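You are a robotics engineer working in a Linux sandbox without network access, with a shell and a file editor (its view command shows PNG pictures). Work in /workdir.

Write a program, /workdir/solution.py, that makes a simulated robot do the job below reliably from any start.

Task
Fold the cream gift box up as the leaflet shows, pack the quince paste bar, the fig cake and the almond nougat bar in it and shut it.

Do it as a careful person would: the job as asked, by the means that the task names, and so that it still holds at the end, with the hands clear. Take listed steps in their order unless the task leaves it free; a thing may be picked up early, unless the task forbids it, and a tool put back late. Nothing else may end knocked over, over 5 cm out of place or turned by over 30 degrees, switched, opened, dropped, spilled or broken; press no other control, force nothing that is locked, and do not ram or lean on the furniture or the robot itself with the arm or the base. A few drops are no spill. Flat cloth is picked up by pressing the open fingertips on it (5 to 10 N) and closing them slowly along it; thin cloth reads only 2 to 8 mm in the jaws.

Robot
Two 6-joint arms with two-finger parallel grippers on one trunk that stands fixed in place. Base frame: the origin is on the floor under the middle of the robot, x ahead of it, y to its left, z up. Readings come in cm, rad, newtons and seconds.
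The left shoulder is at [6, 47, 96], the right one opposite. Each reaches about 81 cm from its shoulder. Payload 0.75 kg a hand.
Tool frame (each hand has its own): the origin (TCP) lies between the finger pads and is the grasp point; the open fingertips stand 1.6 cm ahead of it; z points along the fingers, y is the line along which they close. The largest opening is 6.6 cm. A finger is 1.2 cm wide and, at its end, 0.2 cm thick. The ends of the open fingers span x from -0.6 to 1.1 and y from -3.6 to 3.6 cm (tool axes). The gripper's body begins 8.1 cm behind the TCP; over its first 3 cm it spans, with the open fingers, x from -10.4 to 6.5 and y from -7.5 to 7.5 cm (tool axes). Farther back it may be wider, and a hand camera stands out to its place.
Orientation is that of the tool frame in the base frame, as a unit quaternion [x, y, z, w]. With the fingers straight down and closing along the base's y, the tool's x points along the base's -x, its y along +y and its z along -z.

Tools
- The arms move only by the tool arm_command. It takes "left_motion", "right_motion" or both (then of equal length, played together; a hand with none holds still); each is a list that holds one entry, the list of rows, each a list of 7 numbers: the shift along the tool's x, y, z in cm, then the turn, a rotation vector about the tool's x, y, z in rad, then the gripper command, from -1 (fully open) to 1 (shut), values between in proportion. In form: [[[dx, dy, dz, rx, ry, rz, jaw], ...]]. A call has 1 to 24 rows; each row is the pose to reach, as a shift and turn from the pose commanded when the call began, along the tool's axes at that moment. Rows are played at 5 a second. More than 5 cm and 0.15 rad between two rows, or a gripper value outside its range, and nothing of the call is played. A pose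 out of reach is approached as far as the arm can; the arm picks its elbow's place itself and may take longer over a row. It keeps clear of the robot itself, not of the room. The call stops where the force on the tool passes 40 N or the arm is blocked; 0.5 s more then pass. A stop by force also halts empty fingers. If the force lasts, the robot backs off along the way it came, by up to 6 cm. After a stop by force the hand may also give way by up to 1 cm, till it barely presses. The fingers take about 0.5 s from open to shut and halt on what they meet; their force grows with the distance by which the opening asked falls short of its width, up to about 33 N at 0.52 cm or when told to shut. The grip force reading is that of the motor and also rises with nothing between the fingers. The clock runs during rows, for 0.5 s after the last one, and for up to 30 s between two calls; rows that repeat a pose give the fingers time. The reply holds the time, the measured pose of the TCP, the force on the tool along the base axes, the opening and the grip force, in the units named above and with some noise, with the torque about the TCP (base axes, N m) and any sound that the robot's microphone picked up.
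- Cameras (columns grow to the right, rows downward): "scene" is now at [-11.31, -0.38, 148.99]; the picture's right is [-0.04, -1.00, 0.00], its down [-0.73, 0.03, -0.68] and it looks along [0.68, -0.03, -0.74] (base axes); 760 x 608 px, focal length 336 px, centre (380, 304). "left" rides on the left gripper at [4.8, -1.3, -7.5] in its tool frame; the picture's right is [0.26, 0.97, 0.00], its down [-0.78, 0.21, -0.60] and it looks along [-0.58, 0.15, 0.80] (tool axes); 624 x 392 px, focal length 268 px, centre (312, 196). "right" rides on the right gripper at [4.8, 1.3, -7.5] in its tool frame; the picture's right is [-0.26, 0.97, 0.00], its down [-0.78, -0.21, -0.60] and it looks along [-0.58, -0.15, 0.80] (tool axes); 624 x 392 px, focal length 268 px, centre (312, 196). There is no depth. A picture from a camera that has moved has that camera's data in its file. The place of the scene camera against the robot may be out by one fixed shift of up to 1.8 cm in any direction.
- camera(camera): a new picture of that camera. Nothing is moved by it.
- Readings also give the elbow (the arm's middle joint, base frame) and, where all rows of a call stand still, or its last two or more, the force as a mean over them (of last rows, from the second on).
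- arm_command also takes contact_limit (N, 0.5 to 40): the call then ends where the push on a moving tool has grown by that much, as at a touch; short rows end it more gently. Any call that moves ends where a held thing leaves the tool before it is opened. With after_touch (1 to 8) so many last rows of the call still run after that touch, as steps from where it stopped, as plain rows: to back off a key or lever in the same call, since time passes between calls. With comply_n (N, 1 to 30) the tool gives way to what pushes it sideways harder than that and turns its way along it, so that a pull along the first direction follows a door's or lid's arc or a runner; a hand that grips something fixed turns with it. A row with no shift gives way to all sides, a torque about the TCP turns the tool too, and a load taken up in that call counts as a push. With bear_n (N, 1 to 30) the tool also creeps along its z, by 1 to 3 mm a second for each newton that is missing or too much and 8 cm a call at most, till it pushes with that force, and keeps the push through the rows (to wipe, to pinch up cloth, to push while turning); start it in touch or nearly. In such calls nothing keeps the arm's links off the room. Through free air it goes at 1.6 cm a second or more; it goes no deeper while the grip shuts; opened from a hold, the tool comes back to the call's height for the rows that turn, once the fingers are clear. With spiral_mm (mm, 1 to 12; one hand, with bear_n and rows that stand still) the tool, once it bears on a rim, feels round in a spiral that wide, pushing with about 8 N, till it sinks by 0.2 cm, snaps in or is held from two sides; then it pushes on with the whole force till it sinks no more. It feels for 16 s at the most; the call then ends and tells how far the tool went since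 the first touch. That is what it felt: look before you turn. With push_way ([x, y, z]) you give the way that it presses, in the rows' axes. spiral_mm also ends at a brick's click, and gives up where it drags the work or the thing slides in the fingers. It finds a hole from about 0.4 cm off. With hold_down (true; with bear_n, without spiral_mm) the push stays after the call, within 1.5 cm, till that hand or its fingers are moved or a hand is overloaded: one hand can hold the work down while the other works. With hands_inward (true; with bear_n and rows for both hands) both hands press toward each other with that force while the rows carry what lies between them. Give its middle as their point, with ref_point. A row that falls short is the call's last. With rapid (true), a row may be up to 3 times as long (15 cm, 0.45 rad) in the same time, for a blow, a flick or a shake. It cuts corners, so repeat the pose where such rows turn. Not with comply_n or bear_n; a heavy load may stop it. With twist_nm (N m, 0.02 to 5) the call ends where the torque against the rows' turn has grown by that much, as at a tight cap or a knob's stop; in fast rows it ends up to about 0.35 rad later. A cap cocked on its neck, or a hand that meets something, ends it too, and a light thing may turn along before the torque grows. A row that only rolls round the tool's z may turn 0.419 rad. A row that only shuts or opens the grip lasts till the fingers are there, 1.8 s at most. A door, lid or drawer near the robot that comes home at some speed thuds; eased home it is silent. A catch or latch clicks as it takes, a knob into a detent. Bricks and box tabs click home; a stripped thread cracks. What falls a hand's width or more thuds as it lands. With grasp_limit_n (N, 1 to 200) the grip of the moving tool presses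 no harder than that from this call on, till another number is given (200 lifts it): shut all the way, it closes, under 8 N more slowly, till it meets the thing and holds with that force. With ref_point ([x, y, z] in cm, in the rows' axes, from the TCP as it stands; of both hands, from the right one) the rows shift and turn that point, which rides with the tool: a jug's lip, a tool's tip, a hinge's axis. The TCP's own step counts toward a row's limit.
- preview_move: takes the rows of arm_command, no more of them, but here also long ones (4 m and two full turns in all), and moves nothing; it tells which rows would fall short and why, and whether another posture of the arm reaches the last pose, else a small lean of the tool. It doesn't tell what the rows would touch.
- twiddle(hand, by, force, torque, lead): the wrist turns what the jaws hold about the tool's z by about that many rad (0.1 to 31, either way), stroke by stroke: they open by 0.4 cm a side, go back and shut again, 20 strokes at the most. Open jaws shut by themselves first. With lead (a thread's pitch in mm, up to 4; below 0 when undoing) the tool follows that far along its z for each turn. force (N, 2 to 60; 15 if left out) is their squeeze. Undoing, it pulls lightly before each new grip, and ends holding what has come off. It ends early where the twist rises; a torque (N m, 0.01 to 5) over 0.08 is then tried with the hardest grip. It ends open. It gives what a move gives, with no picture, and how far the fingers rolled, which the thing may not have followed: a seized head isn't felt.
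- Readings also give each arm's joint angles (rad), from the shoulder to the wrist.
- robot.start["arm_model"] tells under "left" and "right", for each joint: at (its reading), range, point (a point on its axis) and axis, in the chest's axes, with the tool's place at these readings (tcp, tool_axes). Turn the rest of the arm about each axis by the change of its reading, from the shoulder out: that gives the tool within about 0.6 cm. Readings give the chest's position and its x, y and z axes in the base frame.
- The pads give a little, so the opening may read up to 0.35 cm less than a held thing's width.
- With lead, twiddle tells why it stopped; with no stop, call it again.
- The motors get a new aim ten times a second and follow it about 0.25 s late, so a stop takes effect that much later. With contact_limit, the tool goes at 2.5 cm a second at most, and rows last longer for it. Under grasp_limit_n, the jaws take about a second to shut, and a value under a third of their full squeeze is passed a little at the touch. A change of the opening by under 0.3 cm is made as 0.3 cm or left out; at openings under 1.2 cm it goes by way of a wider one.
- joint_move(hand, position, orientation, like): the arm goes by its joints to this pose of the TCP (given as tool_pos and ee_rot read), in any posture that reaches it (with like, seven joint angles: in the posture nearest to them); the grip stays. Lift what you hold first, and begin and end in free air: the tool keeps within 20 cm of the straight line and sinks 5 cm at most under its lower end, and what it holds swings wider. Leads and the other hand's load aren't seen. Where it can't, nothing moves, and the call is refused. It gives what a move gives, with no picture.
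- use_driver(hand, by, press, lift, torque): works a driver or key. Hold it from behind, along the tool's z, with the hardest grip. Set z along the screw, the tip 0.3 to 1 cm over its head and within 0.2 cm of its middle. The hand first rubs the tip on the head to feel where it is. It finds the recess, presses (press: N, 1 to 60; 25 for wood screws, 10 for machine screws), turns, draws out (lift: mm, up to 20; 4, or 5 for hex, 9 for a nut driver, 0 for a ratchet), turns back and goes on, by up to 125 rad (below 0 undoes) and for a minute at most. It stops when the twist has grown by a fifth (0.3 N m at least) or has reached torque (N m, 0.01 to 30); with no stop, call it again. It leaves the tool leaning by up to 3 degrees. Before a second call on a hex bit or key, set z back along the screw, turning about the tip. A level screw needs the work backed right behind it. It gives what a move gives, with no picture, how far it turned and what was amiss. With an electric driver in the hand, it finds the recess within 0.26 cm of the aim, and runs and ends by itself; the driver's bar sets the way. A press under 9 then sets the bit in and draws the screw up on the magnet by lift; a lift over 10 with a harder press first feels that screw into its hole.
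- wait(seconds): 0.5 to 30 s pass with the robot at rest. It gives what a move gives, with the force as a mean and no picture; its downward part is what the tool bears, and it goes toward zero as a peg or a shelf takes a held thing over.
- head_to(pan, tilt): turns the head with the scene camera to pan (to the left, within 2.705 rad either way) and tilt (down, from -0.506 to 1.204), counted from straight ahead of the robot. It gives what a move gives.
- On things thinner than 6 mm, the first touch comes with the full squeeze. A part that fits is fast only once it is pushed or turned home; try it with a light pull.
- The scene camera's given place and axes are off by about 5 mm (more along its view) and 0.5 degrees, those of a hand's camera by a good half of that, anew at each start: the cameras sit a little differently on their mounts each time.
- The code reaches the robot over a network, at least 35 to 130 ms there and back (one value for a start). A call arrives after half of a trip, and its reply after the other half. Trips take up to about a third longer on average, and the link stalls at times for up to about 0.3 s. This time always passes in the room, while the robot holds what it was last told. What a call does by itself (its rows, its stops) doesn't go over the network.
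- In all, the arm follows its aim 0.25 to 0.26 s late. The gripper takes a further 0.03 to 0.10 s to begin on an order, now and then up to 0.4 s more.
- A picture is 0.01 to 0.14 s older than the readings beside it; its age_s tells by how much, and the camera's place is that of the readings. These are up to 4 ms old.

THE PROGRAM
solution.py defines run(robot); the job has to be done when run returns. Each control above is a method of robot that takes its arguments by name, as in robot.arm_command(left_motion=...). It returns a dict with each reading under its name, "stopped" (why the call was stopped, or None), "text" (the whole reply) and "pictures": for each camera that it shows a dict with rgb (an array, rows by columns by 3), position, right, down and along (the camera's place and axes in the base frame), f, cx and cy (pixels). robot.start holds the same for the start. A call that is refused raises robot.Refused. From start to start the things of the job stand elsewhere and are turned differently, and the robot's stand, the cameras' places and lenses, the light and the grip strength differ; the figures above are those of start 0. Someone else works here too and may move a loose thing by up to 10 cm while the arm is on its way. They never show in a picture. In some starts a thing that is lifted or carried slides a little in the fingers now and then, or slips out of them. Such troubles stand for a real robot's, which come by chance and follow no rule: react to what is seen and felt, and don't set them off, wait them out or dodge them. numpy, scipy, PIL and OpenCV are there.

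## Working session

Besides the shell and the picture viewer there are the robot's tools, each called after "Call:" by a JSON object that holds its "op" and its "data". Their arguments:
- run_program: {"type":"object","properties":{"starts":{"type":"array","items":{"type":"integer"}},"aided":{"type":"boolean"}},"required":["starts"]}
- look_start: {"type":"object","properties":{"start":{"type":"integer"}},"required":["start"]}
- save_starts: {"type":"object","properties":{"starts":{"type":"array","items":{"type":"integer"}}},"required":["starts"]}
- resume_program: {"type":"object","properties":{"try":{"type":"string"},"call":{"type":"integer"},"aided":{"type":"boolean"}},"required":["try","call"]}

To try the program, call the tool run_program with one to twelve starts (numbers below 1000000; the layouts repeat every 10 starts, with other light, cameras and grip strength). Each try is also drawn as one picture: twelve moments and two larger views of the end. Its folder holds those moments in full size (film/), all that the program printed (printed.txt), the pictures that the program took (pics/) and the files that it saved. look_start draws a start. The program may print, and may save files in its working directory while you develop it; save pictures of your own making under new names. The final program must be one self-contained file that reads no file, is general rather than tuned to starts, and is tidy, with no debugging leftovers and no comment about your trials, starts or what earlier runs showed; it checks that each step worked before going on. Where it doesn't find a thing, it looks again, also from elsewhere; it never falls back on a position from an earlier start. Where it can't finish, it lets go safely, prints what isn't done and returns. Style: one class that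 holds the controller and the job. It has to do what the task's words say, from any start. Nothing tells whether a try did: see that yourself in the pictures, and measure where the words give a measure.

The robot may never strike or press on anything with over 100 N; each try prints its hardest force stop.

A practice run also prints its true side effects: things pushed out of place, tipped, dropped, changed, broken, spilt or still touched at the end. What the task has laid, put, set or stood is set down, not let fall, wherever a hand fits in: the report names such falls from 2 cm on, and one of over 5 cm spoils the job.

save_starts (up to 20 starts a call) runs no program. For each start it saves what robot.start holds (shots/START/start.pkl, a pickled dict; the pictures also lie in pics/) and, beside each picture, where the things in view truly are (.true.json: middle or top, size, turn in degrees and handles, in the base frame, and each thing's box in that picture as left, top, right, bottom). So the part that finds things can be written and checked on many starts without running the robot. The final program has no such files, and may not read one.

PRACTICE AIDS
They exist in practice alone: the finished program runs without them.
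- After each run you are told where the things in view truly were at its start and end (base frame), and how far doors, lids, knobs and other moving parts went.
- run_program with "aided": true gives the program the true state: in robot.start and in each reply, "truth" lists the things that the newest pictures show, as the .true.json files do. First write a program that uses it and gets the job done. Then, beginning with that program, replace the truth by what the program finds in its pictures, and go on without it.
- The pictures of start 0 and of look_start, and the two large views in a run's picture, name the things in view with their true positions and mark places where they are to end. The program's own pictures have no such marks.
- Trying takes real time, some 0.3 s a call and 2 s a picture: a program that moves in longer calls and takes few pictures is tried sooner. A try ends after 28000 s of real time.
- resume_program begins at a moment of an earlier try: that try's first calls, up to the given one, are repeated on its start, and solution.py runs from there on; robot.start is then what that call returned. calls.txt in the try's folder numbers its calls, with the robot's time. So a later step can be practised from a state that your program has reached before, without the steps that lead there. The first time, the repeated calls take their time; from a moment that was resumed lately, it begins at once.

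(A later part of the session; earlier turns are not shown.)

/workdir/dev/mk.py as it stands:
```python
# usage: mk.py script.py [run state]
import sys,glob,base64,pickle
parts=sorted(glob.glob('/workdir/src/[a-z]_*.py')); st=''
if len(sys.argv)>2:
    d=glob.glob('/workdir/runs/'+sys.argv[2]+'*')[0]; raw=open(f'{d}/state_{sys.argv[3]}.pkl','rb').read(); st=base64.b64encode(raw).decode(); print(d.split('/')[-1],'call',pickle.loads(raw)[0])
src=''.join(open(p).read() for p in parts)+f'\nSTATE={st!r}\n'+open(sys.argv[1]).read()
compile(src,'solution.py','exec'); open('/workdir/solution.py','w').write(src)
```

View /workdir/runs/100_start64/film.png

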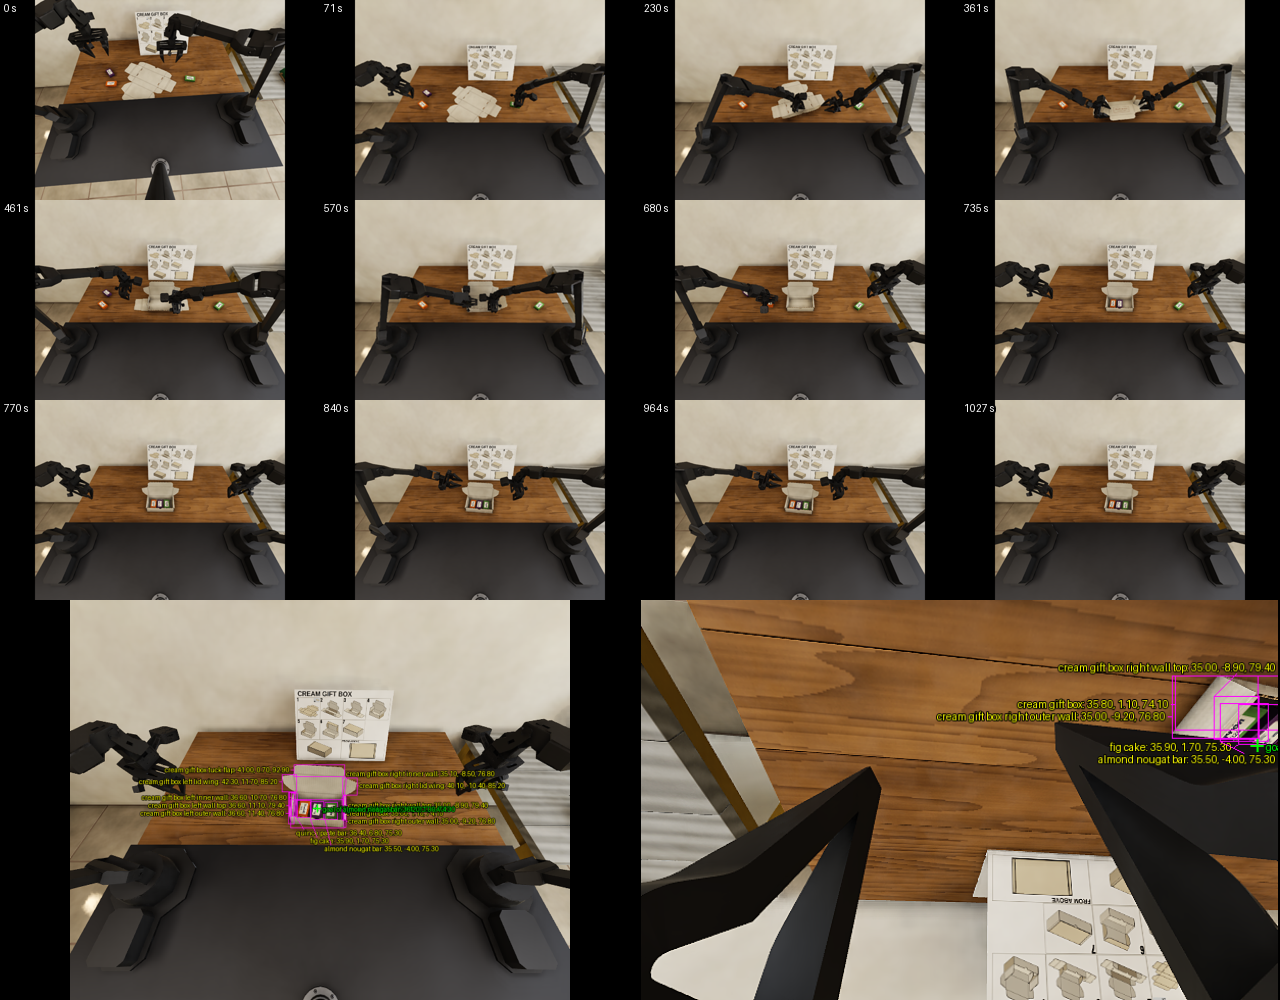

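```bash
cd /workdir && cat /tmp/src_092/e_shut.py; diff /tmp/src_092/c_fold.py src/c_fold.py; diff /tmp/src_092/b_core.py src/b_core.py; diff /tmp/src_092/d_pack.py src/d_pack.py; cat dev/full.py
```

```text
    # ---------------------------------------------------------------------------------- shutting

    def on_lid(self, hand, fold, point, axes, jaw=0.0, finger=(0, 0, 0), push=(0, 0, 0)):
        """A waypoint that rides on the lid: point and axes are counted from its hinge, with the lid upright."""
        return self.pose(hand, LID_HINGE + rx(fold) @ point, rx(fold) @ axes, jaw, rx(fold) @ finger, push)

    def on_tuck(self, lid, fold, jaw, back=0.0, push=(0, 0, 0)):
        """The right hand's waypoint with its jaws astride the tuck flap, or that far back from there."""
        axes = rx(fold) @ lean(0, 24, 180)
        point = [4.8, -0.15, 11.17] + rx(fold) @ [0, 0, 1.9] - back * axes[:, 2]
        return self.on_lid("right", lid, point, axes, jaw, push=push)

    def hold_tuck(self):
        """Pinches the tuck flap, sets the lid upright by it and holds the box down."""
        lid, fold = self.folds["lid"], self.folds.get("tuck", 0.0)
        self.arrive({"right": self.on_tuck(lid, fold, 5.0, 8.0)})
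        self.confirm()
        self.touch("right", self.on_tuck(lid, fold, 5.0), step=1.5, settle=True)
        self.move("right", self.on_tuck(lid, fold, 0.0), hold=3)
        self.note("pinched %.2f" % self.width("right"), "lid", "tuck")
        self.check_pinch("right")
        self.move("right", *[self.on_tuck(part * lid, part * fold, 0.0, push=-10 * (1 - part) * UP)
                             for part in np.linspace(1, 0, 7)], step=1.0)
        self.folds.update(lid=0.0, tuck=0.0)
        self.note("held", "lid", "tuck", "left wing")

    def on_flap(self, hand, crease, outward, axes, fold, radius, force=0.0):
        """The waypoint with the front finger on the back of a flap of the lid, and the other one behind the lid."""
        normal = cosd(fold) * FRONT - sind(fold) * outward
        point = crease + radius * (cosd(fold) * outward + sind(fold) * FRONT) - 0.3 * normal
        return self.on_lid(hand, 0, point, axes, np.clip(1.2 - point[1], 0, OPEN), FRONT, force * normal)

    def fold_tuck(self):
        """Creases the pinched tuck flap far forward and lets go of it."""
        self.work("right", [self.on_tuck(0, fold, 0.0, push=3 * rx(fold) @ FRONT) for fold in range(0, 61, 10)], 1.0)
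        self.note("60", "lid", "tuck")
        self.work("right", [self.on_tuck(0, fold, 0.0, push=3 * rx(fold) @ FRONT) for fold in range(70, 126, 11)], 1.0)
        self.note("125", "lid", "tuck")
        self.work("right", [self.on_tuck(0, fold, 0.0) for fold in range(115, 54, -15)], 1.0)
        self.move("right", self.on_tuck(0, 55, 3.0), self.on_tuck(0, 55, 3.0), self.on_tuck(0, 55, 3.0, 8.0), step=2.0)
        self.folds["tuck"] = 55.0
        self.note("rest", "lid", "tuck")

    def fold_wing(self, hand):
        """Pushes a wing forward from behind and keeps it pinched flat against the lid."""
        def at(fold, radius=3.0, force=0.0):
            return self.on_flap(hand, np.array([9.2, 0, 7.2]), np.array([1, 0, 0]), lean(0, 20, 180), fold, radius, force)

        self.arrive({hand: at(-18, 8.0)})
        self.work(hand, [at(-30), at(-5)], 0.7)
        self.follow(hand, [at(fold, force=min(2 + fold / 20, 4.5)) for fold in range(10, 166, 14)])
        self.note("165", "lid", f"{hand} wing")
        self.work(hand, [self.on_wing(hand, 0, np.zeros(3))] * 4, 0.6)
        self.note("flat %.2f" % self.width(hand), "lid", f"{hand} wing", "tuck")
        self.check_pinch(hand, 2)
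        self.folds[f"{hand} wing"] = 103.0
        self.move(hand, (None, None, None, -12 * UP))

    def let_go_lid(self, hand):
        """Opens the jaws that hold the lid's edge a little and draws them out to the side."""
        tip, axes = forward(hand, self.goal[hand])
        self.move(hand, *[(tip - back * axes[:, 2], axes, jaw, np.zeros(3))
                          for back, jaw in ((0, 1.8), (0, 1.8), (3, 2.2), (6, 3.0), (11, 3.0))], step=1.0)

    def on_wing(self, hand, fold, push):
        """The waypoint with a flat wing and the lid between the jaws."""
        return self.on_lid(hand, fold, [6.2, -0.15, 7.2], lean(0, 20, 180), push=push)

    def lower_lid(self):
        """Swings the lid half shut with both wings held flat, so that they come down inside the side walls."""
        self.move_both({hand: [self.on_wing(hand, fold, -8 * UP) for fold in range(0, 46, 5)] for hand in HANDS}, step=1.0)
        self.folds["lid"] = 45.0
        self.note("half", "lid", "tuck")
        self.let_go_lid("right")
        self.note("right out", "lid", "right wing")

    def tuck_in(self):
        """The left hand lowers the lid while the right one holds the tuck flap in, so that it passes behind the front wall."""
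        axes = lean(-85, 47)

        def behind(lid, fold, radius=3.2, force=0.0):
            normal = rx(lid + fold) @ FRONT
            point = LID_HINGE + rx(lid) @ [-3.0, 0, 11.17] + rx(lid + fold) @ [0, 0.45, radius]
            return self.pose("right", point, axes, push=force * normal)

        def on_top(lid, above=0.0, force=0.0):
            return self.pose("right", LID_HINGE + rx(lid) @ [0, 0.5 + above, 9.6], axes, push=-force * UP)

        def both(steps):
            self.move_both({"right": [behind(lid, fold, np.interp(lid, (60, 71), (3.2, 2.6)), 7) for lid, fold in steps],
                            "left": [self.on_wing("left", lid, -5 * UP - 5 * rx(lid + fold) @ FRONT) for lid, fold in steps]},
                           step=9.0)

        self.arrive({"right": behind(45, 15, 5.5)})
        self.move("right", behind(45, 30, 3.6), behind(45, 50), step=0.8)
        self.note("touch", "lid", "tuck")
        both([(45, fold) for fold in range(55, 121, 5)])
        self.note("bent", "lid", "tuck")
        both([(lid, 120) for lid in range(47, 62, 2)])
        self.note("61", "lid", "tuck")
        both([(lid, 120) for lid in range(62, 71)])
        self.note("70", "lid", "tuck")
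        self.move_both({"right": [behind(70, 100, 2.4), behind(70, 65, 2.2), behind(70, 10, 2.0), on_top(70, 1.8), on_top(70)],
                        "left": [self.on_wing("left", 70, -5 * UP)]}, step=0.8)
        self.note("on top", "lid", "tuck")
        self.let_go_lid("left")
        self.note("left out", "lid", "tuck", "left wing")
        self.move("right", on_top(80, force=4), on_top(90, force=4), step=0.4)
        self.note("90", "lid", "tuck")
        self.move("right", on_top(90, force=18), hold=2)
        self.note("home", "lid", "tuck")
        self.withdraw("right", (0, 0, 3), (0, 0, 6))
        self.folds.update({"lid": 90.0, "tuck": 90.0, "left wing": 90.0})
        self.note("free", "lid", "tuck", "left wing", "right wing")

    def shut(self):
        if "tuck" not in self.folds:
            self.inspect("lid")
        self.hold_tuck()
        self.fold_wing("left")
        self.fold_tuck()
        self.fold_wing("right")
        self.lower_lid()
        self.mark("half")
        self.tuck_in()
        self.withdraw("left", (4, 0, 8))

    def is_shut(self):
        self.inspect("lid", "tuck")
        return self.folds["lid"] > 83 and self.folds["tuck"] > 76
13a14
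> AJAR = 1.5  # jaws that hold a wing to the lid without pressing it flat, which would set it too far in
def script(b):
    b.do_job(); b.note('END','lid','tuck','left wing','right wing')
```

View /workdir/runs/100_start65/film.png

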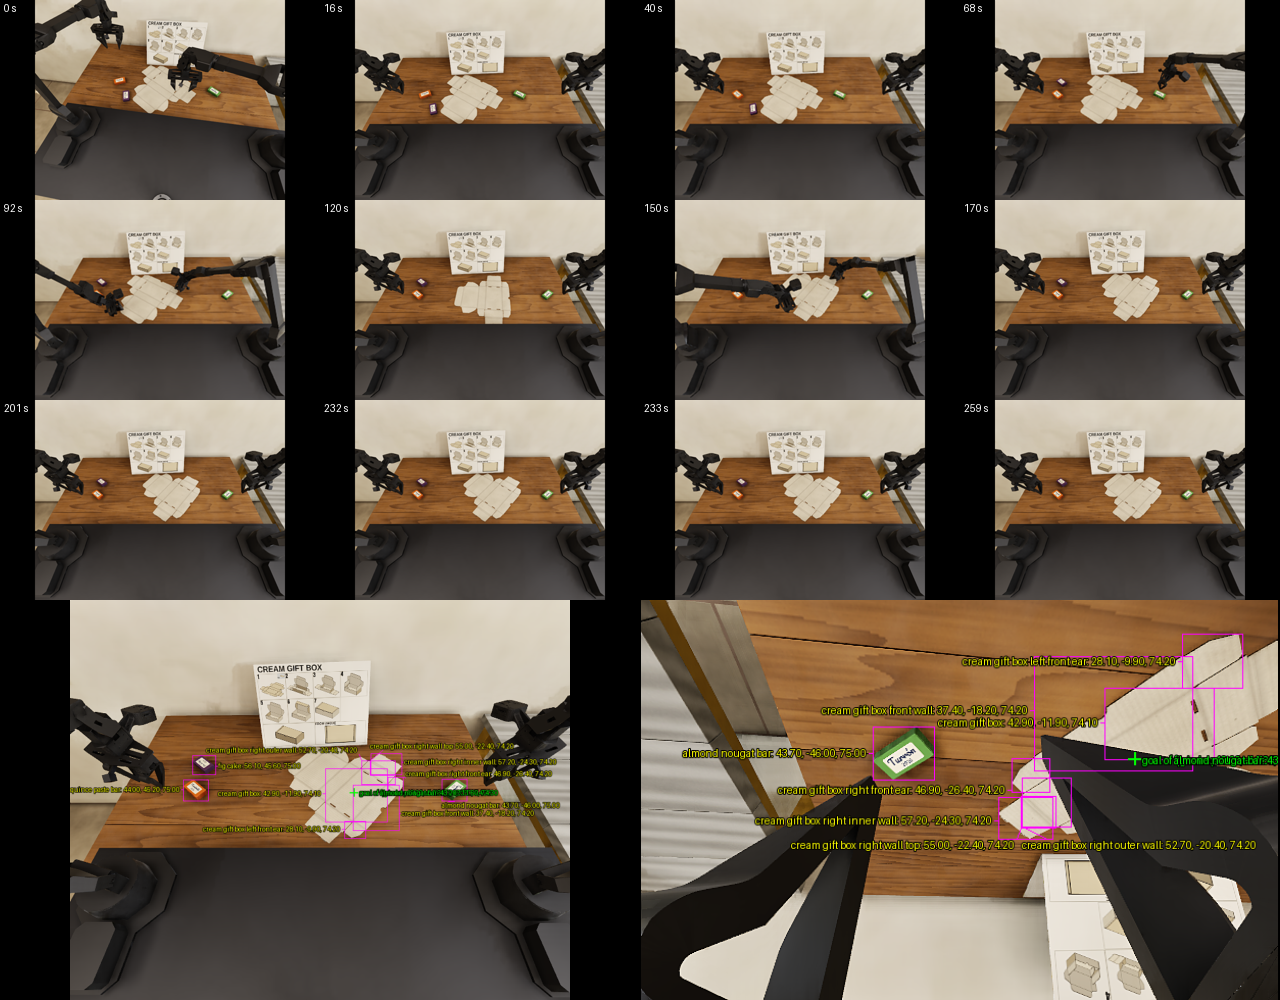

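View /workdir/runs/100_start68/film.png

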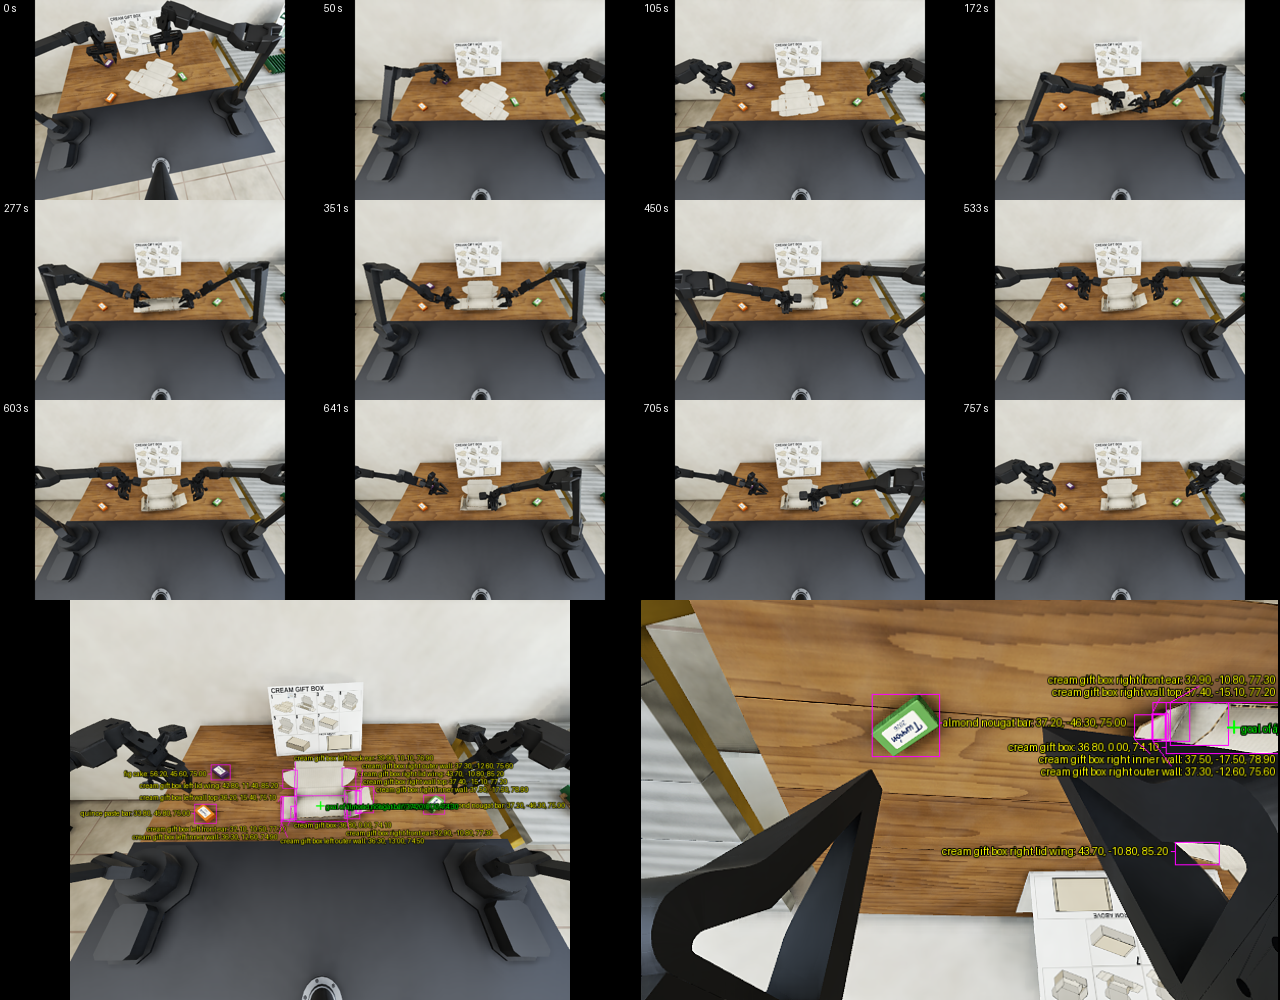

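```bash
cd /workdir && python3 dev/mk.py dev/full.py && cat dev/l2.sh dev/logs.sh dev/d.sh
```

```text
sh /workdir/dev/logs.sh ${1:--} | awk '/^#[0-9]+ [0-9]+s +err/{sub(/^#[0-9]+ [0-9]+s +/," ");printf "%s",$0;next}{printf "\n%s",$0}' | cut -c1-230 | grep -E "${2:-.}"
# usage: logs.sh [prefix] [grep pattern]
p=${1:-$(ls /workdir/runs | tail -1 | cut -c1-3)}; [ "$p" = "-" ] && p=$(ls /workdir/runs | tail -1 | cut -c1-3)
for d in /workdir/runs/${p}_*; do echo "== $(basename $d)"; grep -E "${2:-.}" $d/log.txt | cut -c1-260; done
# dry run summary: worst clearance per function
python3 dev/dry.py 2>&1 | python3 -c "
import sys,re,collections
W=collections.OrderedDict()
for l in sys.stdin:
    if not l.startswith('#'): print(l.rstrip()[:200]); continue
    p=l.split(); fn=p[1].replace('<lambda>/','')
    for t in p[3:]:
        pass
    for m in re.finditer(r'(\S+\|[a-zA-Z. 0-9]+):(\S+?)@',' '.join(p[3:])):
        k,v=m.group(1),m.group(2); d=W.setdefault(fn,{})
        try: v=float(v); d[k]=min(v,d.get(k,9))
        except ValueError: d[k]=v
for f,d in W.items(): print(f,' '.join(f'{k}:{v}' for k,v in d.items())[:220])
"; grep -E "PRINT|FAILED" /tmp/dry/log.txt
```

Call:
{"op": "run_program", "data": {"starts": [64,65,68,69,61], "aided": true}}

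```text
start 64: the program ran to its end; ended at 1050 s after 656 calls; force stops 0; side effects: none; picture: runs/101_start64/film.png
truly, at the start (base frame, cm): cream gift box middle [41.7, 4.0, 74.1], turned 58.0 degrees; quince paste bar middle [36.4, 33.7, 75.0], turned -92.0 degrees; cream gift box inside top [41.4, 4.2, 74.3], turned 58.0 degrees; fig cake middle [47.3, 35.9, 75.0], turned 32.0 degrees; almond nougat bar middle [36.7, -27.5, 75.0], turned 77.0 degrees; cream gift box left wall top middle [33.2, -9.5, 74.1], turned to 0.0 degrees (shut 90.0, open 0.0); cream gift box left outer wall middle [34.8, -7.0, 74.1], turned to -0.0 degrees (shut 90.0, open 0.0); cream gift box left inner wall middle [31.6, -12.0, 74.1], turned to 0.0 degrees (shut 90.0, open 0.0); cream gift box left front ear middle [42.0, -11.0, 74.1], turned to -0.0 degrees (shut 90.0, open 0.0); cream gift box left back ear middle [28.1, -2.1, 74.1], turned to 0.0 degrees (shut 90.0, open 0.0); cream gift box front wall middle [48.8, -0.5, 74.1], turned to 0.0 degrees (shut 90.0, open 0.0); cream gift box left lid wing middle [21.6, 3.6, 74.1], turned to 0.0 degrees (shut 90.0, open 0.0); cream gift box back wall middle [34.6, 8.5, 74.1], turned to -0.0 degrees (shut 90.0, open 0.0); cream gift box right lid wing middle [33.5, 22.4, 74.1], turned to 0.0 degrees (shut 90.0, open 0.0); cream gift box lid middle [27.7, 12.9, 74.1], turned to -0.0 degrees (shut 90.0, open 0.0); cream gift box right back ear middle [41.4, 19.0, 74.1], turned to 0.0 degrees (shut 90.0, open 0.0)
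truly, at the end (base frame, cm): cream gift box middle [35.5, 0.9, 74.1], turned -94.0 degrees; quince paste bar middle [36.0, 6.8, 75.3], turned 174.0 degrees; cream gift box inside top [35.9, 0.9, 74.3], turned -94.0 degrees; fig cake middle [35.6, 1.5, 75.3], turned -6.0 degrees; almond nougat bar middle [35.2, -4.0, 75.3], turned 175.0 degrees; cream gift box right lid wing middle [40.1, -10.5, 85.2], turned to 9.2 degrees (shut 90.0, open 0.0); cream gift box left lid wing middle [41.9, 11.6, 85.2], turned to -3.6 degrees (shut 90.0, open 0.0); cream gift box left wall top middle [36.1, 10.9, 79.4], turned to 93.3 degrees (shut 90.0, open 0.0); cream gift box right wall top middle [34.9, -9.1, 79.4], turned to 93.5 degrees (shut 90.0, open 0.0); cream gift box left outer wall middle [36.1, 11.2, 76.8], turned to 89.5 degrees (shut 90.0, open 0.0); cream gift box left inner wall middle [36.1, 10.5, 76.8], turned to 85.9 degrees (shut 90.0, open 0.0); cream gift box right outer wall middle [34.8, -9.5, 76.8], turned to 89.5 degrees (shut 90.0, open 0.0); cream gift box right inner wall middle [34.9, -8.7, 76.8], turned to 85.7 degrees (shut 90.0, open 0.0); cream gift box tuck flap middle [40.9, 0.5, 92.9], turned to -1.4 degrees (shut 90.0, open 0.0)
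truly, parts that move: cream gift box left wall top turns from 90 (shut) to 0 (open) degrees: 0 at the start, 0 to 98.3 on the way, 93.3 at the end; cream gift box left outer wall turns from 90 (shut) to 0 (open) degrees: -0 at the start, -1.2 to 90.6 on the way, 89.5 at the end; cream gift box left inner wall turns from 90 (shut) to 0 (open) degrees: 0 at the start, 0 to 110.2 on the way, 85.9 at the end; cream gift box left front ear turns from 90 (shut) to 0 (open) degrees: -0 at the start, -2.6 to 150.7 on the way, 89.5 at the end; cream gift box left back ear turns from 90 (shut) to 0 (open) degrees: 0 at the start, -35.1 to 156.6 on the way, 89.5 at the end; cream gift box front wall turns from 90 (shut) to 0 (open) degrees: 0 at the start, -0.1 to 137.3 on the way, 90.4 at the end; cream gift box left lid wing turns from 90 (shut) to 0 (open) degrees: 0 at the start, -3.7 to 33.8 on the way, -3.6 at the end; cream gift box back wall turns from 90 (shut) to 0 (open) degrees: -0 at the start, -0 to 93.7 on the way, 89.1 at the end

start 65: the program ran to its end; ended at 951 s after 615 calls; force stops 0; side effects: none; picture: runs/101_start65/film.png
truly, at the start (base frame, cm): cream gift box middle [48.5, 5.8, 74.1], turned 57.0 degrees; quince paste bar middle [44.3, 40.0, 75.0], turned -64.0 degrees; cream gift box inside top [48.2, 6.0, 74.3], turned 57.0 degrees; fig cake middle [32.2, 31.6, 75.0], turned 17.0 degrees; almond nougat bar middle [43.9, -26.6, 75.0], turned 55.0 degrees; cream gift box left back ear middle [34.8, -0.2, 74.1], turned to 0.0 degrees (shut 90.0, open 0.0); cream gift box left lid wing middle [28.4, 5.6, 74.1], turned to 0.0 degrees (shut 90.0, open 0.0); cream gift box left inner wall middle [38.2, -10.0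, 74.1], turned to 0.0 degrees (shut 90.0, open 0.0); cream gift box left wall top middle [39.8, -7.6, 74.1], turned to 0.0 degrees (shut 90.0, open 0.0); cream gift box left outer wall middle [41.5, -5.1, 74.1], turned to -0.0 degrees (shut 90.0, open 0.0); cream gift box back wall middle [41.5, 10.4, 74.1], turned to -0.0 degrees (shut 90.0, open 0.0); cream gift box lid middle [34.6, 14.9, 74.1], turned to -0.0 degrees (shut 90.0, open 0.0); cream gift box left front ear middle [48.7, -9.2, 74.1], turned to -0.0 degrees (shut 90.0, open 0.0); cream gift box tuck flap middle [28.0, 19.2, 74.1], turned to -0.0 degrees (shut 90.0, open 0.0); cream gift box right lid wing middle [40.5, 24.3, 74.1], turned to 0.0 degrees (shut 90.0, open 0.0); cream gift box right back ear middle [48.4, 20.8, 74.1], turned to 0.0 degrees (shut 90.0, open 0.0)
truly, at the end (base frame, cm): cream gift box left wall top middle [38.1, 10.1, 79.4], turned to 93.1 degrees (shut 90.0, open 0.0); cream gift box right wall top middle [38.6, -9.9, 79.4], turned to 93.2 degrees (shut 90.0, open 0.0); cream gift box left outer wall middle [38.1, 10.4, 76.8], turned to 89.5 degrees (shut 90.0, open 0.0); cream gift box left inner wall middle [38.1, 9.7, 76.8], turned to 86.1 degrees (shut 90.0, open 0.0); cream gift box right outer wall middle [38.7, -10.3, 76.8], turned to 89.5 degrees (shut 90.0, open 0.0); cream gift box right inner wall middle [38.6, -9.5, 76.8], turned to 86.1 degrees (shut 90.0, open 0.0)
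truly, parts that move: cream gift box left back ear turns from 90 (shut) to 0 (open) degrees: 0 at the start, -35.9 to 154 on the way, 89.5 at the end; cream gift box left lid wing turns from 90 (shut) to 0 (open) degrees: 0 at the start, -4 to 172 on the way, 98.3 at the end; cream gift box left inner wall turns from 90 (shut) to 0 (open) degrees: 0 at the start, 0 to 110.3 on the way, 86.1 at the end; cream gift box left wall top turns from 90 (shut) to 0 (open) degrees: 0 at the start, 0 to 97.9 on the way, 93.1 at the end; cream gift box left outer wall turns from 90 (shut) to 0 (open) degrees: -0 at the start, -1.2 to 90.6 on the way, 89.5 at the end; cream gift box back wall turns from 90 (shut) to 0 (open) degrees: -0 at the start, -0 to 91.5 on the way, 90.9 at the end; cream gift box lid turns from 90 (shut) to 0 (open) degrees: -0 at the start, -2 to 91.4 on the way, 91.4 at the end; cream gift box left front ear turns from 90 (shut) to 0 (open) degrees: -0 at the start, -2.6 to 144.5 on the way, 89.5 at the end

start 68: the program ran to its end; ended at 816 s after 552 calls; force stops 0; side effects: none; picture: runs/101_start68/film.png
truly, at the start (base frame, cm): cream gift box middle [35.8, -1.9, 74.1], turned -126.0 degrees; quince paste bar middle [28.2, 29.0, 75.0], turned -36.0 degrees; cream gift box inside top [36.2, -2.1, 74.3], turned -126.0 degrees; fig cake middle [62.7, 31.8, 75.0], turned -33.0 degrees; almond nougat bar middle [37.6, -28.0, 75.0], turned 18.0 degrees; cream gift box left front ear middle [36.4, 13.1, 74.1], turned to -0.0 degrees (shut 90.0, open 0.0); cream gift box left inner wall middle [46.9, 13.5, 74.1], turned to 0.0 degrees (shut 90.0, open 0.0); cream gift box left wall top middle [45.2, 11.1, 74.1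], turned to 0.0 degrees (shut 90.0, open 0.0); cream gift box left outer wall middle [43.4, 8.7, 74.1], turned to -0.0 degrees (shut 90.0, open 0.0); cream gift box right outer wall middle [28.3, -12.4, 74.1], turned to -0.0 degrees (shut 90.0, open 0.0); cream gift box right back ear middle [35.2, -16.9, 74.1], turned to 0.0 degrees (shut 90.0, open 0.0); cream gift box front wall middle [29.0, 3.0, 74.1], turned to 0.0 degrees (shut 90.0, open 0.0); cream gift box right wall top middle [26.5, -14.9, 74.1], turned to 0.0 degrees (shut 90.0, open 0.0); cream gift box left back ear middle [49.9, 3.4, 74.1], turned to 0.0 degrees (shut 90.0, open 0.0); cream gift box right inner wall middle [24.8, -17.2, 74.1], turned to 0.0 degrees (shut 90.0, open 0.0); cream gift box back wall middle [42.7, -6.8, 74.1], turned to -0.0 degrees (shut 90.0, open 0.0)
truly, at the end (base frame, cm): cream gift box middle [36.5, -0.6, 74.1], turned -86.0 degrees; quince paste bar middle [33.5, 45.9, 75.0], turned 50.0 degrees; cream gift box inside top [36.9, -0.6, 74.3], turned -86.0 degrees; fig cake middle [55.1, 45.1, 75.0], turned -130.0 degrees; almond nougat bar middle [37.2, -46.2, 75.0], turned -50.0 degrees; cream gift box right inner wall middle [37.6, -17.9, 79.1], turned to 1.1 degrees (shut 90.0, open 0.0); cream gift box left inner wall middle [35.4, 14.4, 77.9], turned to 92.2 degrees (shut 90.0, open 0.0); cream gift box right wall top middle [37.5, -15.6, 77.3], turned to 1.0 degrees (shut 90.0, open 0.0); cream gift box left lid wing middle [42.6, 10.9, 85.1], turned to 9.6 degrees (shut 90.0, open 0.0); cream gift box right front ear middle [32.9, -11.5, 77.3], turned to 75.2 degrees (shut 90.0, open 0.0); cream gift box left front ear middle [31.3, 10.2, 77.3], turned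 to 63.2 degrees (shut 90.0, open 0.0); cream gift box right lid wing middle [44.4, -11.2, 85.1], turned to -0.0 degrees (shut 90.0, open 0.0); cream gift box left outer wall middle [35.6, 12.3, 74.7], turned to 12.2 degrees (shut 90.0, open 0.0); cream gift box right outer wall middle [37.3, -13.1, 75.7], turned to 34.3 degrees (shut 90.0, open 0.0); cream gift box left back ear middle [39.5, 10.2, 77.1], turned to 76.6 degrees (shut 90.0, open 0.0); cream gift box right back ear middle [40.9, -10.8, 77.1], turned to 78.6 degrees (shut 90.0, open 0.0)
truly, parts that move: cream gift box left front ear turns from 90 (shut) to 0 (open) degrees: -0 at the start, -2.4 to 121.4 on the way, 63.2 at the end; cream gift box left inner wall turns from 90 (shut) to 0 (open) degrees: 0 at the start, 0 to 154.1 on the way, 92.2 at the end; cream gift box left wall top turns from 90 (shut) to 0 (open) degrees: 0 at the start, -0.1 to 26 on the way, 11.7 at the end; cream gift box left outer wall turns from 90 (shut) to 0 (open) degrees: -0 at the start, -8.3 to 86.8 on the way, 12.2 at the end; cream gift box right outer wall turns from 90 (shut) to 0 (open) degrees: -0 at the start, -0.1 to 86.7 on the way, 34.3 at the end; cream gift box right back ear turns from 90 (shut) to 0 (open) degrees: 0 at the start, -68 to 155.3 on the way, 78.6 at the end; cream gift box front wall turns from 90 (shut) to 0 (open) degrees: 0 at the start, 0 to 137.2 on the way, 70.8 at the end; cream gift box right wall top turns from 90 (shut) to 0 (open) degrees: 0 at the start, -0.1 to 6.8 on the way, 1 at the end

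start 69: the program ran to its end; ended at 1121 s after 709 calls; force stops 2, the hardest at 42 N; side effects: none; picture: runs/101_start69/film.png
truly, at the start (base frame, cm): cream gift box middle [32.5, 8.6, 74.1], turned -163.0 degrees; quince paste bar middle [30.5, 33.7, 75.0], turned -9.0 degrees; cream gift box inside top [32.6, 8.2, 74.3], turned -163.0 degrees; fig cake middle [51.5, 35.0, 75.0], turned -149.0 degrees; almond nougat bar middle [42.2, -29.0, 75.0], turned 20.0 degrees; cream gift box lid middle [37.5, -7.3, 74.1], turned to -0.0 degrees (shut 90.0, open 0.0); cream gift box back wall middle [35.0, 0.6, 74.1], turned to -0.0 degrees (shut 90.0, open 0.0); cream gift box right lid wing middle [26.9, -10.7, 74.1], turned to 0.0 degrees (shut 90.0, open 0.0); cream gift box tuck flap middle [39.8, -14.8, 74.1], turned to -0.0 degrees (shut 90.0, open 0.0); cream gift box right back ear middle [23.0, -3.0, 74.1], turned to 0.0 degrees (shut 90.0, open 0.0); cream gift box left lid wing middle [48.1, -4.1, 74.1], turned to 0.0 degrees (shut 90.0, open 0.0); cream gift box left back ear middle [46.9, 4.5, 74.1], turned to 0.0 degrees (shut 90.0, open 0.0); cream gift box right outer wall middle [20.1, 4.7, 74.1], turned to -0.0 degrees (shut 90.0, open 0.0); cream gift box left outer wall middle [44.9, 12.5, 74.1], turned to -0.0 degrees (shut 90.0, open 0.0); cream gift box front wall middle [30.0, 16.6, 74.1], turned to 0.0 degrees (shut 90.0, open 0.0); cream gift box left wall top middle [47.7, 13.4, 74.1], turned to 0.0 degrees (shut 90.0, open 0.0)
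truly, at the end (base frame, cm): cream gift box left wall top middle [37.8, 10.1, 79.4], turned to 93.6 degrees (shut 90.0, open 0.0); cream gift box right wall top middle [38.9, -9.9, 79.4], turned to 92.8 degrees (shut 90.0, open 0.0); cream gift box left outer wall middle [37.8, 10.4, 76.8], turned to 89.5 degrees (shut 90.0, open 0.0); cream gift box left inner wall middle [37.8, 9.7, 76.8], turned to 85.6 degrees (shut 90.0, open 0.0); cream gift box right outer wall middle [38.9, -10.2, 76.8], turned to 89.5 degrees (shut 90.0, open 0.0); cream gift box right inner wall middle [38.8, -9.5, 76.8], turned to 86.4 degrees (shut 90.0, open 0.0)
truly, parts that move: cream gift box lid turns from 90 (shut) to 0 (open) degrees: -0 at the start, -6 to 91.2 on the way, 91.2 at the end; cream gift box back wall turns from 90 (shut) to 0 (open) degrees: -0 at the start, -0 to 91.5 on the way, 91.2 at the end; cream gift box right lid wing turns from 90 (shut) to 0 (open) degrees: 0 at the start, -0.6 to 172 on the way, 94.1 at the end; cream gift box tuck flap turns from 90 (shut) to 0 (open) degrees: -0 at the start, -4.6 to 128.3 on the way, 88.3 at the end; cream gift box right back ear turns from 90 (shut) to 0 (open) degrees: 0 at the start, -62.1 to 156.2 on the way, 89.5 at the end; cream gift box left lid wing turns from 90 (shut) to 0 (open) degrees: 0 at the start, -5.2 to 172 on the way, 98.3 at the end; cream gift box left back ear turns from 90 (shut) to 0 (open) degrees: 0 at the start, -34.4 to 153.7 on the way, 89.5 at the end; cream gift box right outer wall turns from 90 (shut) to 0 (open) degrees: -0 at the start, -0.1 to 90.5 on the way, 89.5 at the end

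start 61: the program ran to its end; ended at 987 s after 640 calls; force stops 0; side effects: none; picture: runs/101_start61/film.png
truly, at the start (base frame, cm): cream gift box middle [47.6, -7.7, 74.1], turned 72.0 degrees; quince paste bar middle [32.7, 29.9, 75.0], turned -76.0 degrees; cream gift box inside top [47.2, -7.6, 74.3], turned 72.0 degrees; fig cake middle [44.8, 33.4, 75.0], turned -57.0 degrees; almond nougat bar middle [34.9, -42.9, 75.0], turned -22.0 degrees; cream gift box right lid wing middle [35.0, 8.0, 74.1], turned to 0.0 degrees (shut 90.0, open 0.0); cream gift box right back ear middle [43.5, 6.8, 74.1], turned to 0.0 degrees (shut 90.0, open 0.0); cream gift box left lid wing middle [28.2, -13.2, 74.1], turned to 0.0 degrees (shut 90.0, open 0.0); cream gift box left back ear middle [35.9, -17.1, 74.1], turned to 0.0 degrees (shut 90.0, open 0.0); cream gift box lid middle [31.7, -2.6, 74.1], turned to -0.0 degrees (shut 90.0, open 0.0); cream gift box back wall middle [39.6, -5.1, 74.1], turned to -0.0 degrees (shut 90.0, open 0.0); cream gift box right inner wall middle [53.3, 10.4, 74.1], turned to 0.0 degrees (shut 90.0, open 0.0); cream gift box right wall top middle [52.4, 7.6, 74.1], turned to 0.0 degrees (shut 90.0, open 0.0); cream gift box right outer wall middle [51.5, 4.7, 74.1], turned to -0.0 degrees (shut 90.0, open 0.0); cream gift box left outer wall middle [43.6, -20.1, 74.1], turned to -0.0 degrees (shut 90.0, open 0.0); cream gift box tuck flap middle [24.2, -0.2, 74.1], turned to -0.0 degrees (shut 90.0, open 0.0)
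truly, at the end (base frame, cm): cream gift box left wall top middle [38.3, 10.0, 79.4], turned to 92.7 degrees (shut 90.0, open 0.0); cream gift box right wall top middle [38.1, -10.0, 79.4], turned to 92.8 degrees (shut 90.0, open 0.0); cream gift box left outer wall middle [38.3, 10.4, 76.8], turned to 89.5 degrees (shut 90.0, open 0.0); cream gift box right outer wall middle [38.1, -10.3, 76.8], turned to 89.5 degrees (shut 90.0, open 0.0); cream gift box left inner wall middle [38.3, 9.6, 76.8], turned to 86.6 degrees (shut 90.0, open 0.0); cream gift box right inner wall middle [38.1, -9.6, 76.8], turned to 86.4 degrees (shut 90.0, open 0.0)
truly, parts that move: cream gift box right lid wing turns from 90 (shut) to 0 (open) degrees: 0 at the start, -1.5 to 172 on the way, 100.2 at the end; cream gift box right back ear turns from 90 (shut) to 0 (open) degrees: 0 at the start, -55.6 to 154.1 on the way, 89.5 at the end; cream gift box left lid wing turns from 90 (shut) to 0 (open) degrees: 0 at the start, -4.1 to 172 on the way, 98.4 at the end; cream gift box left back ear turns from 90 (shut) to 0 (open) degrees: 0 at the start, -30.2 to 154 on the way, 89.5 at the end; cream gift box lid turns from 90 (shut) to 0 (open) degrees: -0 at the start, -0.1 to 91.3 on the way, 91.3 at the end; cream gift box back wall turns from 90 (shut) to 0 (open) degrees: -0 at the start, -0 to 94.3 on the way, 91.1 at the end; cream gift box right inner wall turns from 90 (shut) to 0 (open) degrees: 0 at the start, 0 to 110.4 on the way, 86.4 at the end; cream gift box right wall top turns from 90 (shut) to 0 (open) degrees: 0 at the start, -0.1 to 99.2 on the way, 92.8 at the end
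```

```bash
cd /workdir && for s in 64 69 61; do echo == $s; sed -n '/MARK packing/,$p' runs/101_start$s/log.txt | cut -c1-200 | head -60; done
```

```text
== 64
#504 788s MARK packing
#511 800s    pinched 0.20 lid:7 tuck:0 box [36.3, 0.1, 74.1] -91.0 F [-2 -5  2] [ 0 -1  0]
#514 803s    held lid:2 tuck:-1 box [36.5, 0.2, 74.1] -90.0 F [3 5 5] [0 0 0]
#529 826s    136 lid:2 Rwing:17 box [35.7, 0.9, 74.1] -97.0 F [-6 -3  6] [10  0  4]
#530 830s PRINT creasing the lid's flaps: the right hand has missed the card
#539 847s    INSPECT at [36.6  0.2] err [ 0.38 -0.33] -0.8 front:88/90 back:88/90 lid:7/3 tuck:-5/-1
#539 847s MARK creasing_lid's_flaps_failed
#547 862s    pinched 0.22 lid:6 tuck:-4 box [36.2, 0.5, 74.1] -94.0 F [-2 -4  0] [-2  2 -1]
#550 865s    held lid:0 tuck:-4 box [36.3, 0.5, 74.1] -92.0 F [2 4 4] [-2  2 -1]
#566 889s    136 lid:0 Rwing:20 box [35.5, 1.2, 74.1] -97.0 F [-6  0  5] [10 -1  4]
#567 892s PRINT creasing the lid's flaps: the right hand has missed the card
#576 910s    INSPECT at [36.1  0.4] err [ 0.4  -0.38] -0.9 front:88/? back:88/? lid:7/? tuck:-4/?
#576 910s MARK creasing_lid's_flaps_failed+
#581 921s    confirm bare 0.06
#584 925s    pinched 0.22 lid:6 tuck:-2 box [35.7, 0.8, 74.2] -95.0 F [-4 -6  1] [-2  3  0]
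#587 928s    held lid:0 tuck:-3 box [35.9, 0.4, 74.1] -92.0 F [4 6 4] [-2  3 -1]
#603 953s    136 lid:0 Rwing:20 box [35.3, 1.0, 74.1] -97.0 F [-6 -4  5] [10 -1  3]
#604 956s PRINT creasing the lid's flaps: the right hand has missed the card
#613 974s    INSPECT at [35.9  0.1] err [ 0.41 -0.36] -0.8 front:88/? back:88/? lid:6/? tuck:-5/?
#613 974s MARK creasing_lid's_flaps_failed++
#621 989s    pinched 0.20 lid:6 tuck:-3 box [35.4, 0.5, 74.2] -94.0 F [0 0 0] [-3  2  0]
#624 993s    held lid:-1 tuck:-3 box [35.9, 0.5, 74.1] -91.0 F [4 4 5] [-1  4  0]
#640 1016s    136 lid:-1 Rwing:21 box [35.0, 1.3, 74.1] -97.0 F [-5 -3  7] [12 -2  2]
#641 1019s PRINT creasing the lid's flaps: the right hand has missed the card
#650 1037s    INSPECT at [35.9  0.5] err [ 0.44 -0.36] -0.6 front:88/? back:88/? lid:6/? tuck:-5/?
#650 1037s MARK creasing_lid's_flaps_failed+++
#650 1037s PRINT Giving up, since creasing the lid's flaps did not work. Not done: creasing the lid's flaps, shutting the lid, pressing the lid home.
#656 1049s    END lid:? tuck:-1 Lwing:-4 Rwing:9 box [35.5, 0.9, 74.1] -94.0 F [0 1 1] [-2  4  2]
== 69
#524 809s MARK packing
#531 821s    pinched 0.19 lid:5 tuck:0 box [37.1, 0.0, 74.1] -92.0 F [-2 -3  1] [0 0 0]
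#534 824s    held lid:0 tuck:0 box [37.2, 0.0, 74.1] -91.0 F [4 5 5] [ 0 -1  0]
#549 847s    136 lid:0 Rwing:20 box [36.3, 0.7, 74.1] -98.0 F [-6  1  7] [14 -2  3]
#550 850s PRINT creasing the lid's flaps: the right hand has missed the card
#559 868s    INSPECT at [36.5  0.4] err [-0.18  0.2 ] -0.5 front:88/91 back:88/? lid:7/2 tuck:-7/-2
#559 868s MARK creasing_lid's_flaps_failed
#567 883s    pinched 0.19 lid:4 tuck:-4 box [36.5, 0.2, 74.1] -94.0 F [-3 -6  2] [-2  2 -2]
#570 886s    held lid:-1 tuck:-4 box [36.7, 0.1, 74.1] -92.0 F [4 6 5] [-1  3 -1]
#586 910s    136 lid:-3 Rwing:23 box [35.9, 0.9, 74.1] -97.0 F [-7 -4  7] [13 -1  2]
#587 914s PRINT creasing the lid's flaps: the right hand has missed the card
#596 932s    INSPECT at [35.6  0.3] err [-0.16  0.15] -0.1 front:88/? back:88/? lid:4/? tuck:-4/?
#596 932s MARK creasing_lid's_flaps_failed+
#604 947s    pinched 0.19 lid:4 tuck:-3 box [35.8, 0.2, 74.1] -93.0 F [-3 -4  1] [-3  3 -1]
#607 951s    held lid:-4 tuck:1 box [36.0, 0.0, 74.3] -92.0 tilt 1 F [-2 -3 11] [-2  2 -2]
#623 974s    136 lid:-6 Rwing:150 box [36.2, 0.0, 74.2] -91.0 F [ 2  5 12] [ 7 -8  2]
#626 980s    out lid:-5 Rwing:95 tuck:2 box [36.7, -0.3, 74.2] -88.0 F [-1  0 12] [-2  7 -6]
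#629 990s    creased lid:-1 tuck:53 Rwing:95 box [37.1, -0.2, 74.1] -90.0 F [ 0 -1  3] [-1  4 -3]
#637 1003s    INSPECT at [37. -0.] err [-0.12  0.19] 0.1 front:88/? back:88/? lid:1/? tuck:64/?
#637 1003s MARK creasing_lid's_flaps
#641 1014s    confirm bare 0.06
#644 1017s    pinched 0.19 lid:0 tuck:67 box [37.1, -0.2, 74.1] -90.0 F [1 3 0] [ 2 -5  5]
#647 1020s    held lid:-4 tuck:72 box [37.1, -0.2, 74.2] -90.0 F [1 2 0] [ 1 -3 14]
#663 1046s    136 lid:-5 Lwing:135 box [37.1, -0.2, 74.2] -90.0 F [-5 -6  2] [ 4  0 11]
#666 1051s    half 1.41 lid:39 tuck:71 Lwing:158 Rwing:95 box [37.3, 0.0, 74.1] -90.0 F [0 2 5] [ 4 -5 10]
#668 1054s    right out lid:40 Lwing:157 Rwing:94 tuck:62 box [37.6, 0.0, 74.1] -88.0 F [0 2 4] [-2  3 -8]
#668 1054s MARK half
#674 1066s    touch lid:40 tuck:62 box [37.6, 0.0, 74.1] -88.0 F [0 0 4] [-2  0  2]
#676 1071s    71 lid:68 tuck:128 Lwing:156 box [38.4, 0.2, 74.1] -87.0 F [-3  3  8] [ 0 -5  0]
#678 1076s    on top lid:70 tuck:102 box [38.4, 0.1, 74.1] -87.0 F [-2  0  5] [-2  0  3]
#680 1079s    left out lid:69 tuck:102 Lwing:98 box [38.3, 0.1, 74.1] -87.0 F [ 2  2 -7] [-1  1  3]
#682 1081s    90 lid:90 tuck:90 box [38.3, 0.1, 74.1] -87.0 F [ 0  3 -7] [-3  1  5]
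#685 1084s    free lid:90 tuck:89 Lwing:98 Rwing:94 box [38.3, 0.1, 74.1] -87.0 F [ 2  4 -7] [ 0  0 -4]
#691 1093s    INSPECT at [38.   0.3] err [-0.32  0.17] 0.2 front:88/89 back:88/91 lid:93/90 tuck:82/89
#691 1093s MARK shutting_lid
#698 1106s    home [-0.56 -3.    5.26] lid:91 tuck:88 box [38.3, 0.1, 74.1] -87.0 F [-1  0  0] [ 2 -1 19]
#705 1115s    INSPECT at [38.   0.3] err [-0.33  0.16] 0.2 front:88/89 back:88/91 lid:89/91 tuck:79/88
#705 1115s MARK pressing_lid_home
#705 1115s PRINT The box is folded, packed and shut.
#709 1121s    END lid:? tuck:? Lwing:98 Rwing:94 box [38.3, 0.1, 74.1] -87.0 F [1 4 2] [-1  5  1]
== 61
#486 738s MARK packing
#493 749s    pinched 0.19 lid:7 tuck:0 box [36.7, 0.0, 74.1] -92.0 F [-5 -5  2] [ 0 -1  0]
#496 752s    held lid:1 tuck:0 box [36.8, 0.0, 74.1] -92.0 F [2 5 7] [ 0  0 -1]
#511 774s    136 lid:2 Rwing:157 box [36.6, -0.1, 74.1] -92.0 F [0 3 8] [ 5 -8  1]
#514 781s    out lid:2 Rwing:95 tuck:0 box [37.3, -0.1, 74.1] -88.0 F [ 0 -1  9] [-1  5 -6]
#517 791s    creased lid:8 tuck:44 Rwing:95 box [38.3, -0.4, 74.1] -91.0 F [0 0 2] [-2  3 -4]
#525 803s    INSPECT at [38.5 -0.5] err [ 0.18 -0.14] 0.2 front:88/90 back:88/? lid:9/6 tuck:34/45
#525 803s MARK creasing_lid's_flaps_failed
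#530 814s    confirm bare 0.06
#533 817s    pinched 0.19 lid:8 tuck:37 box [38.2, -0.5, 74.1] -91.0 F [-2 -1  2] [-3  3 -1]
#536 821s    held lid:7 tuck:28 box [38.0, -0.2, 74.1] -91.0 F [6 4 4] [-2  2 -1]
#552 844s    136 lid:8 Rwing:150 box [38.0, -0.2, 74.1] -91.0 F [-1  0  4] [ 5 -6  2]
#555 850s    out lid:5 Rwing:100 tuck:30 box [38.1, 0.0, 74.1] -89.0 F [1 1 3] [-2  7 -6]
#559 862s    creased lid:7 tuck:44 Rwing:100 box [38.2, -0.2, 74.1] -90.0 F [ 0 -1  3] [-1  4 -4]
#567 875s    INSPECT at [38.4 -0.2] err [ 0.21 -0.05] 0.0 front:88/? back:88/? lid:8/? tuck:47/?
#567 875s MARK creasing_lid's_flaps
#572 886s    confirm bare 0.07
#575 889s    pinched 0.19 lid:7 tuck:50 box [38.2, -0.2, 74.1] -90.0 F [ 1  3 -1] [ 4 -2  2]
#578 892s    held lid:5 tuck:44 box [38.1, -0.1, 74.1] -90.0 F [ 2  2 -1] [0 1 4]
#594 915s    136 lid:5 Lwing:146 box [38.1, -0.1, 74.1] -89.0 F [-6 -5  2] [2 0 6]
#597 921s    half 1.52 lid:43 tuck:49 Lwing:156 Rwing:100 box [37.9, -0.1, 74.1] -90.0 F [-1  1  2] [0 1 5]
#599 924s    right out lid:42 Lwing:155 Rwing:100 tuck:49 box [37.9, -0.1, 74.1] -90.0 F [0 2 4] [-2  1 -6]
#599 924s MARK half
#605 935s    touch lid:42 tuck:54 box [37.9, -0.1, 74.1] -90.0 F [0 0 3] [-1  0  3]
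#607 940s    71 lid:70 tuck:111 Lwing:158 box [38.1, 0.1, 74.1] -91.0 F [-2  2  6] [-2 -5  1]
#609 944s    on top lid:70 tuck:102 box [38.2, 0.0, 74.1] -90.0 F [-3  0  6] [0 1 5]
#611 947s    left out lid:70 tuck:102 Lwing:98 box [38.2, 0.0, 74.1] -90.0 F [ 1  3 -8] [0 0 4]
#613 949s    90 lid:91 tuck:88 box [38.2, 0.0, 74.1] -90.0 F [ 2  3 -8] [-2  1  5]
#616 953s    free lid:91 tuck:88 Lwing:98 Rwing:100 box [38.2, 0.0, 74.1] -90.0 F [ 0  4 -6] [-3  1 -5]
#622 961s    INSPECT at [38.1 -0.1] err [-0.06 -0.07] -0.1 front:88/89 back:88/91 lid:92/91 tuck:84/88
#622 961s MARK shutting_lid
#629 973s    home [-0.65 -2.94  5.41] lid:91 tuck:88 box [38.2, 0.0, 74.1] -90.0 F [ 1  1 -1] [ 2  0 21]
#636 982s    INSPECT at [38.2 -0. ] err [-0.02 -0.04] -0.1 front:88/89 back:88/91 lid:92/91 tuck:83/88
#636 982s MARK pressing_lid_home
#636 982s PRINT The box is folded, packed and shut.
#640 987s    END lid:? tuck:? Lwing:98 Rwing:100 box [38.2, 0.0, 74.1] -90.0 F [1 5 0] [-2  5  0]
```

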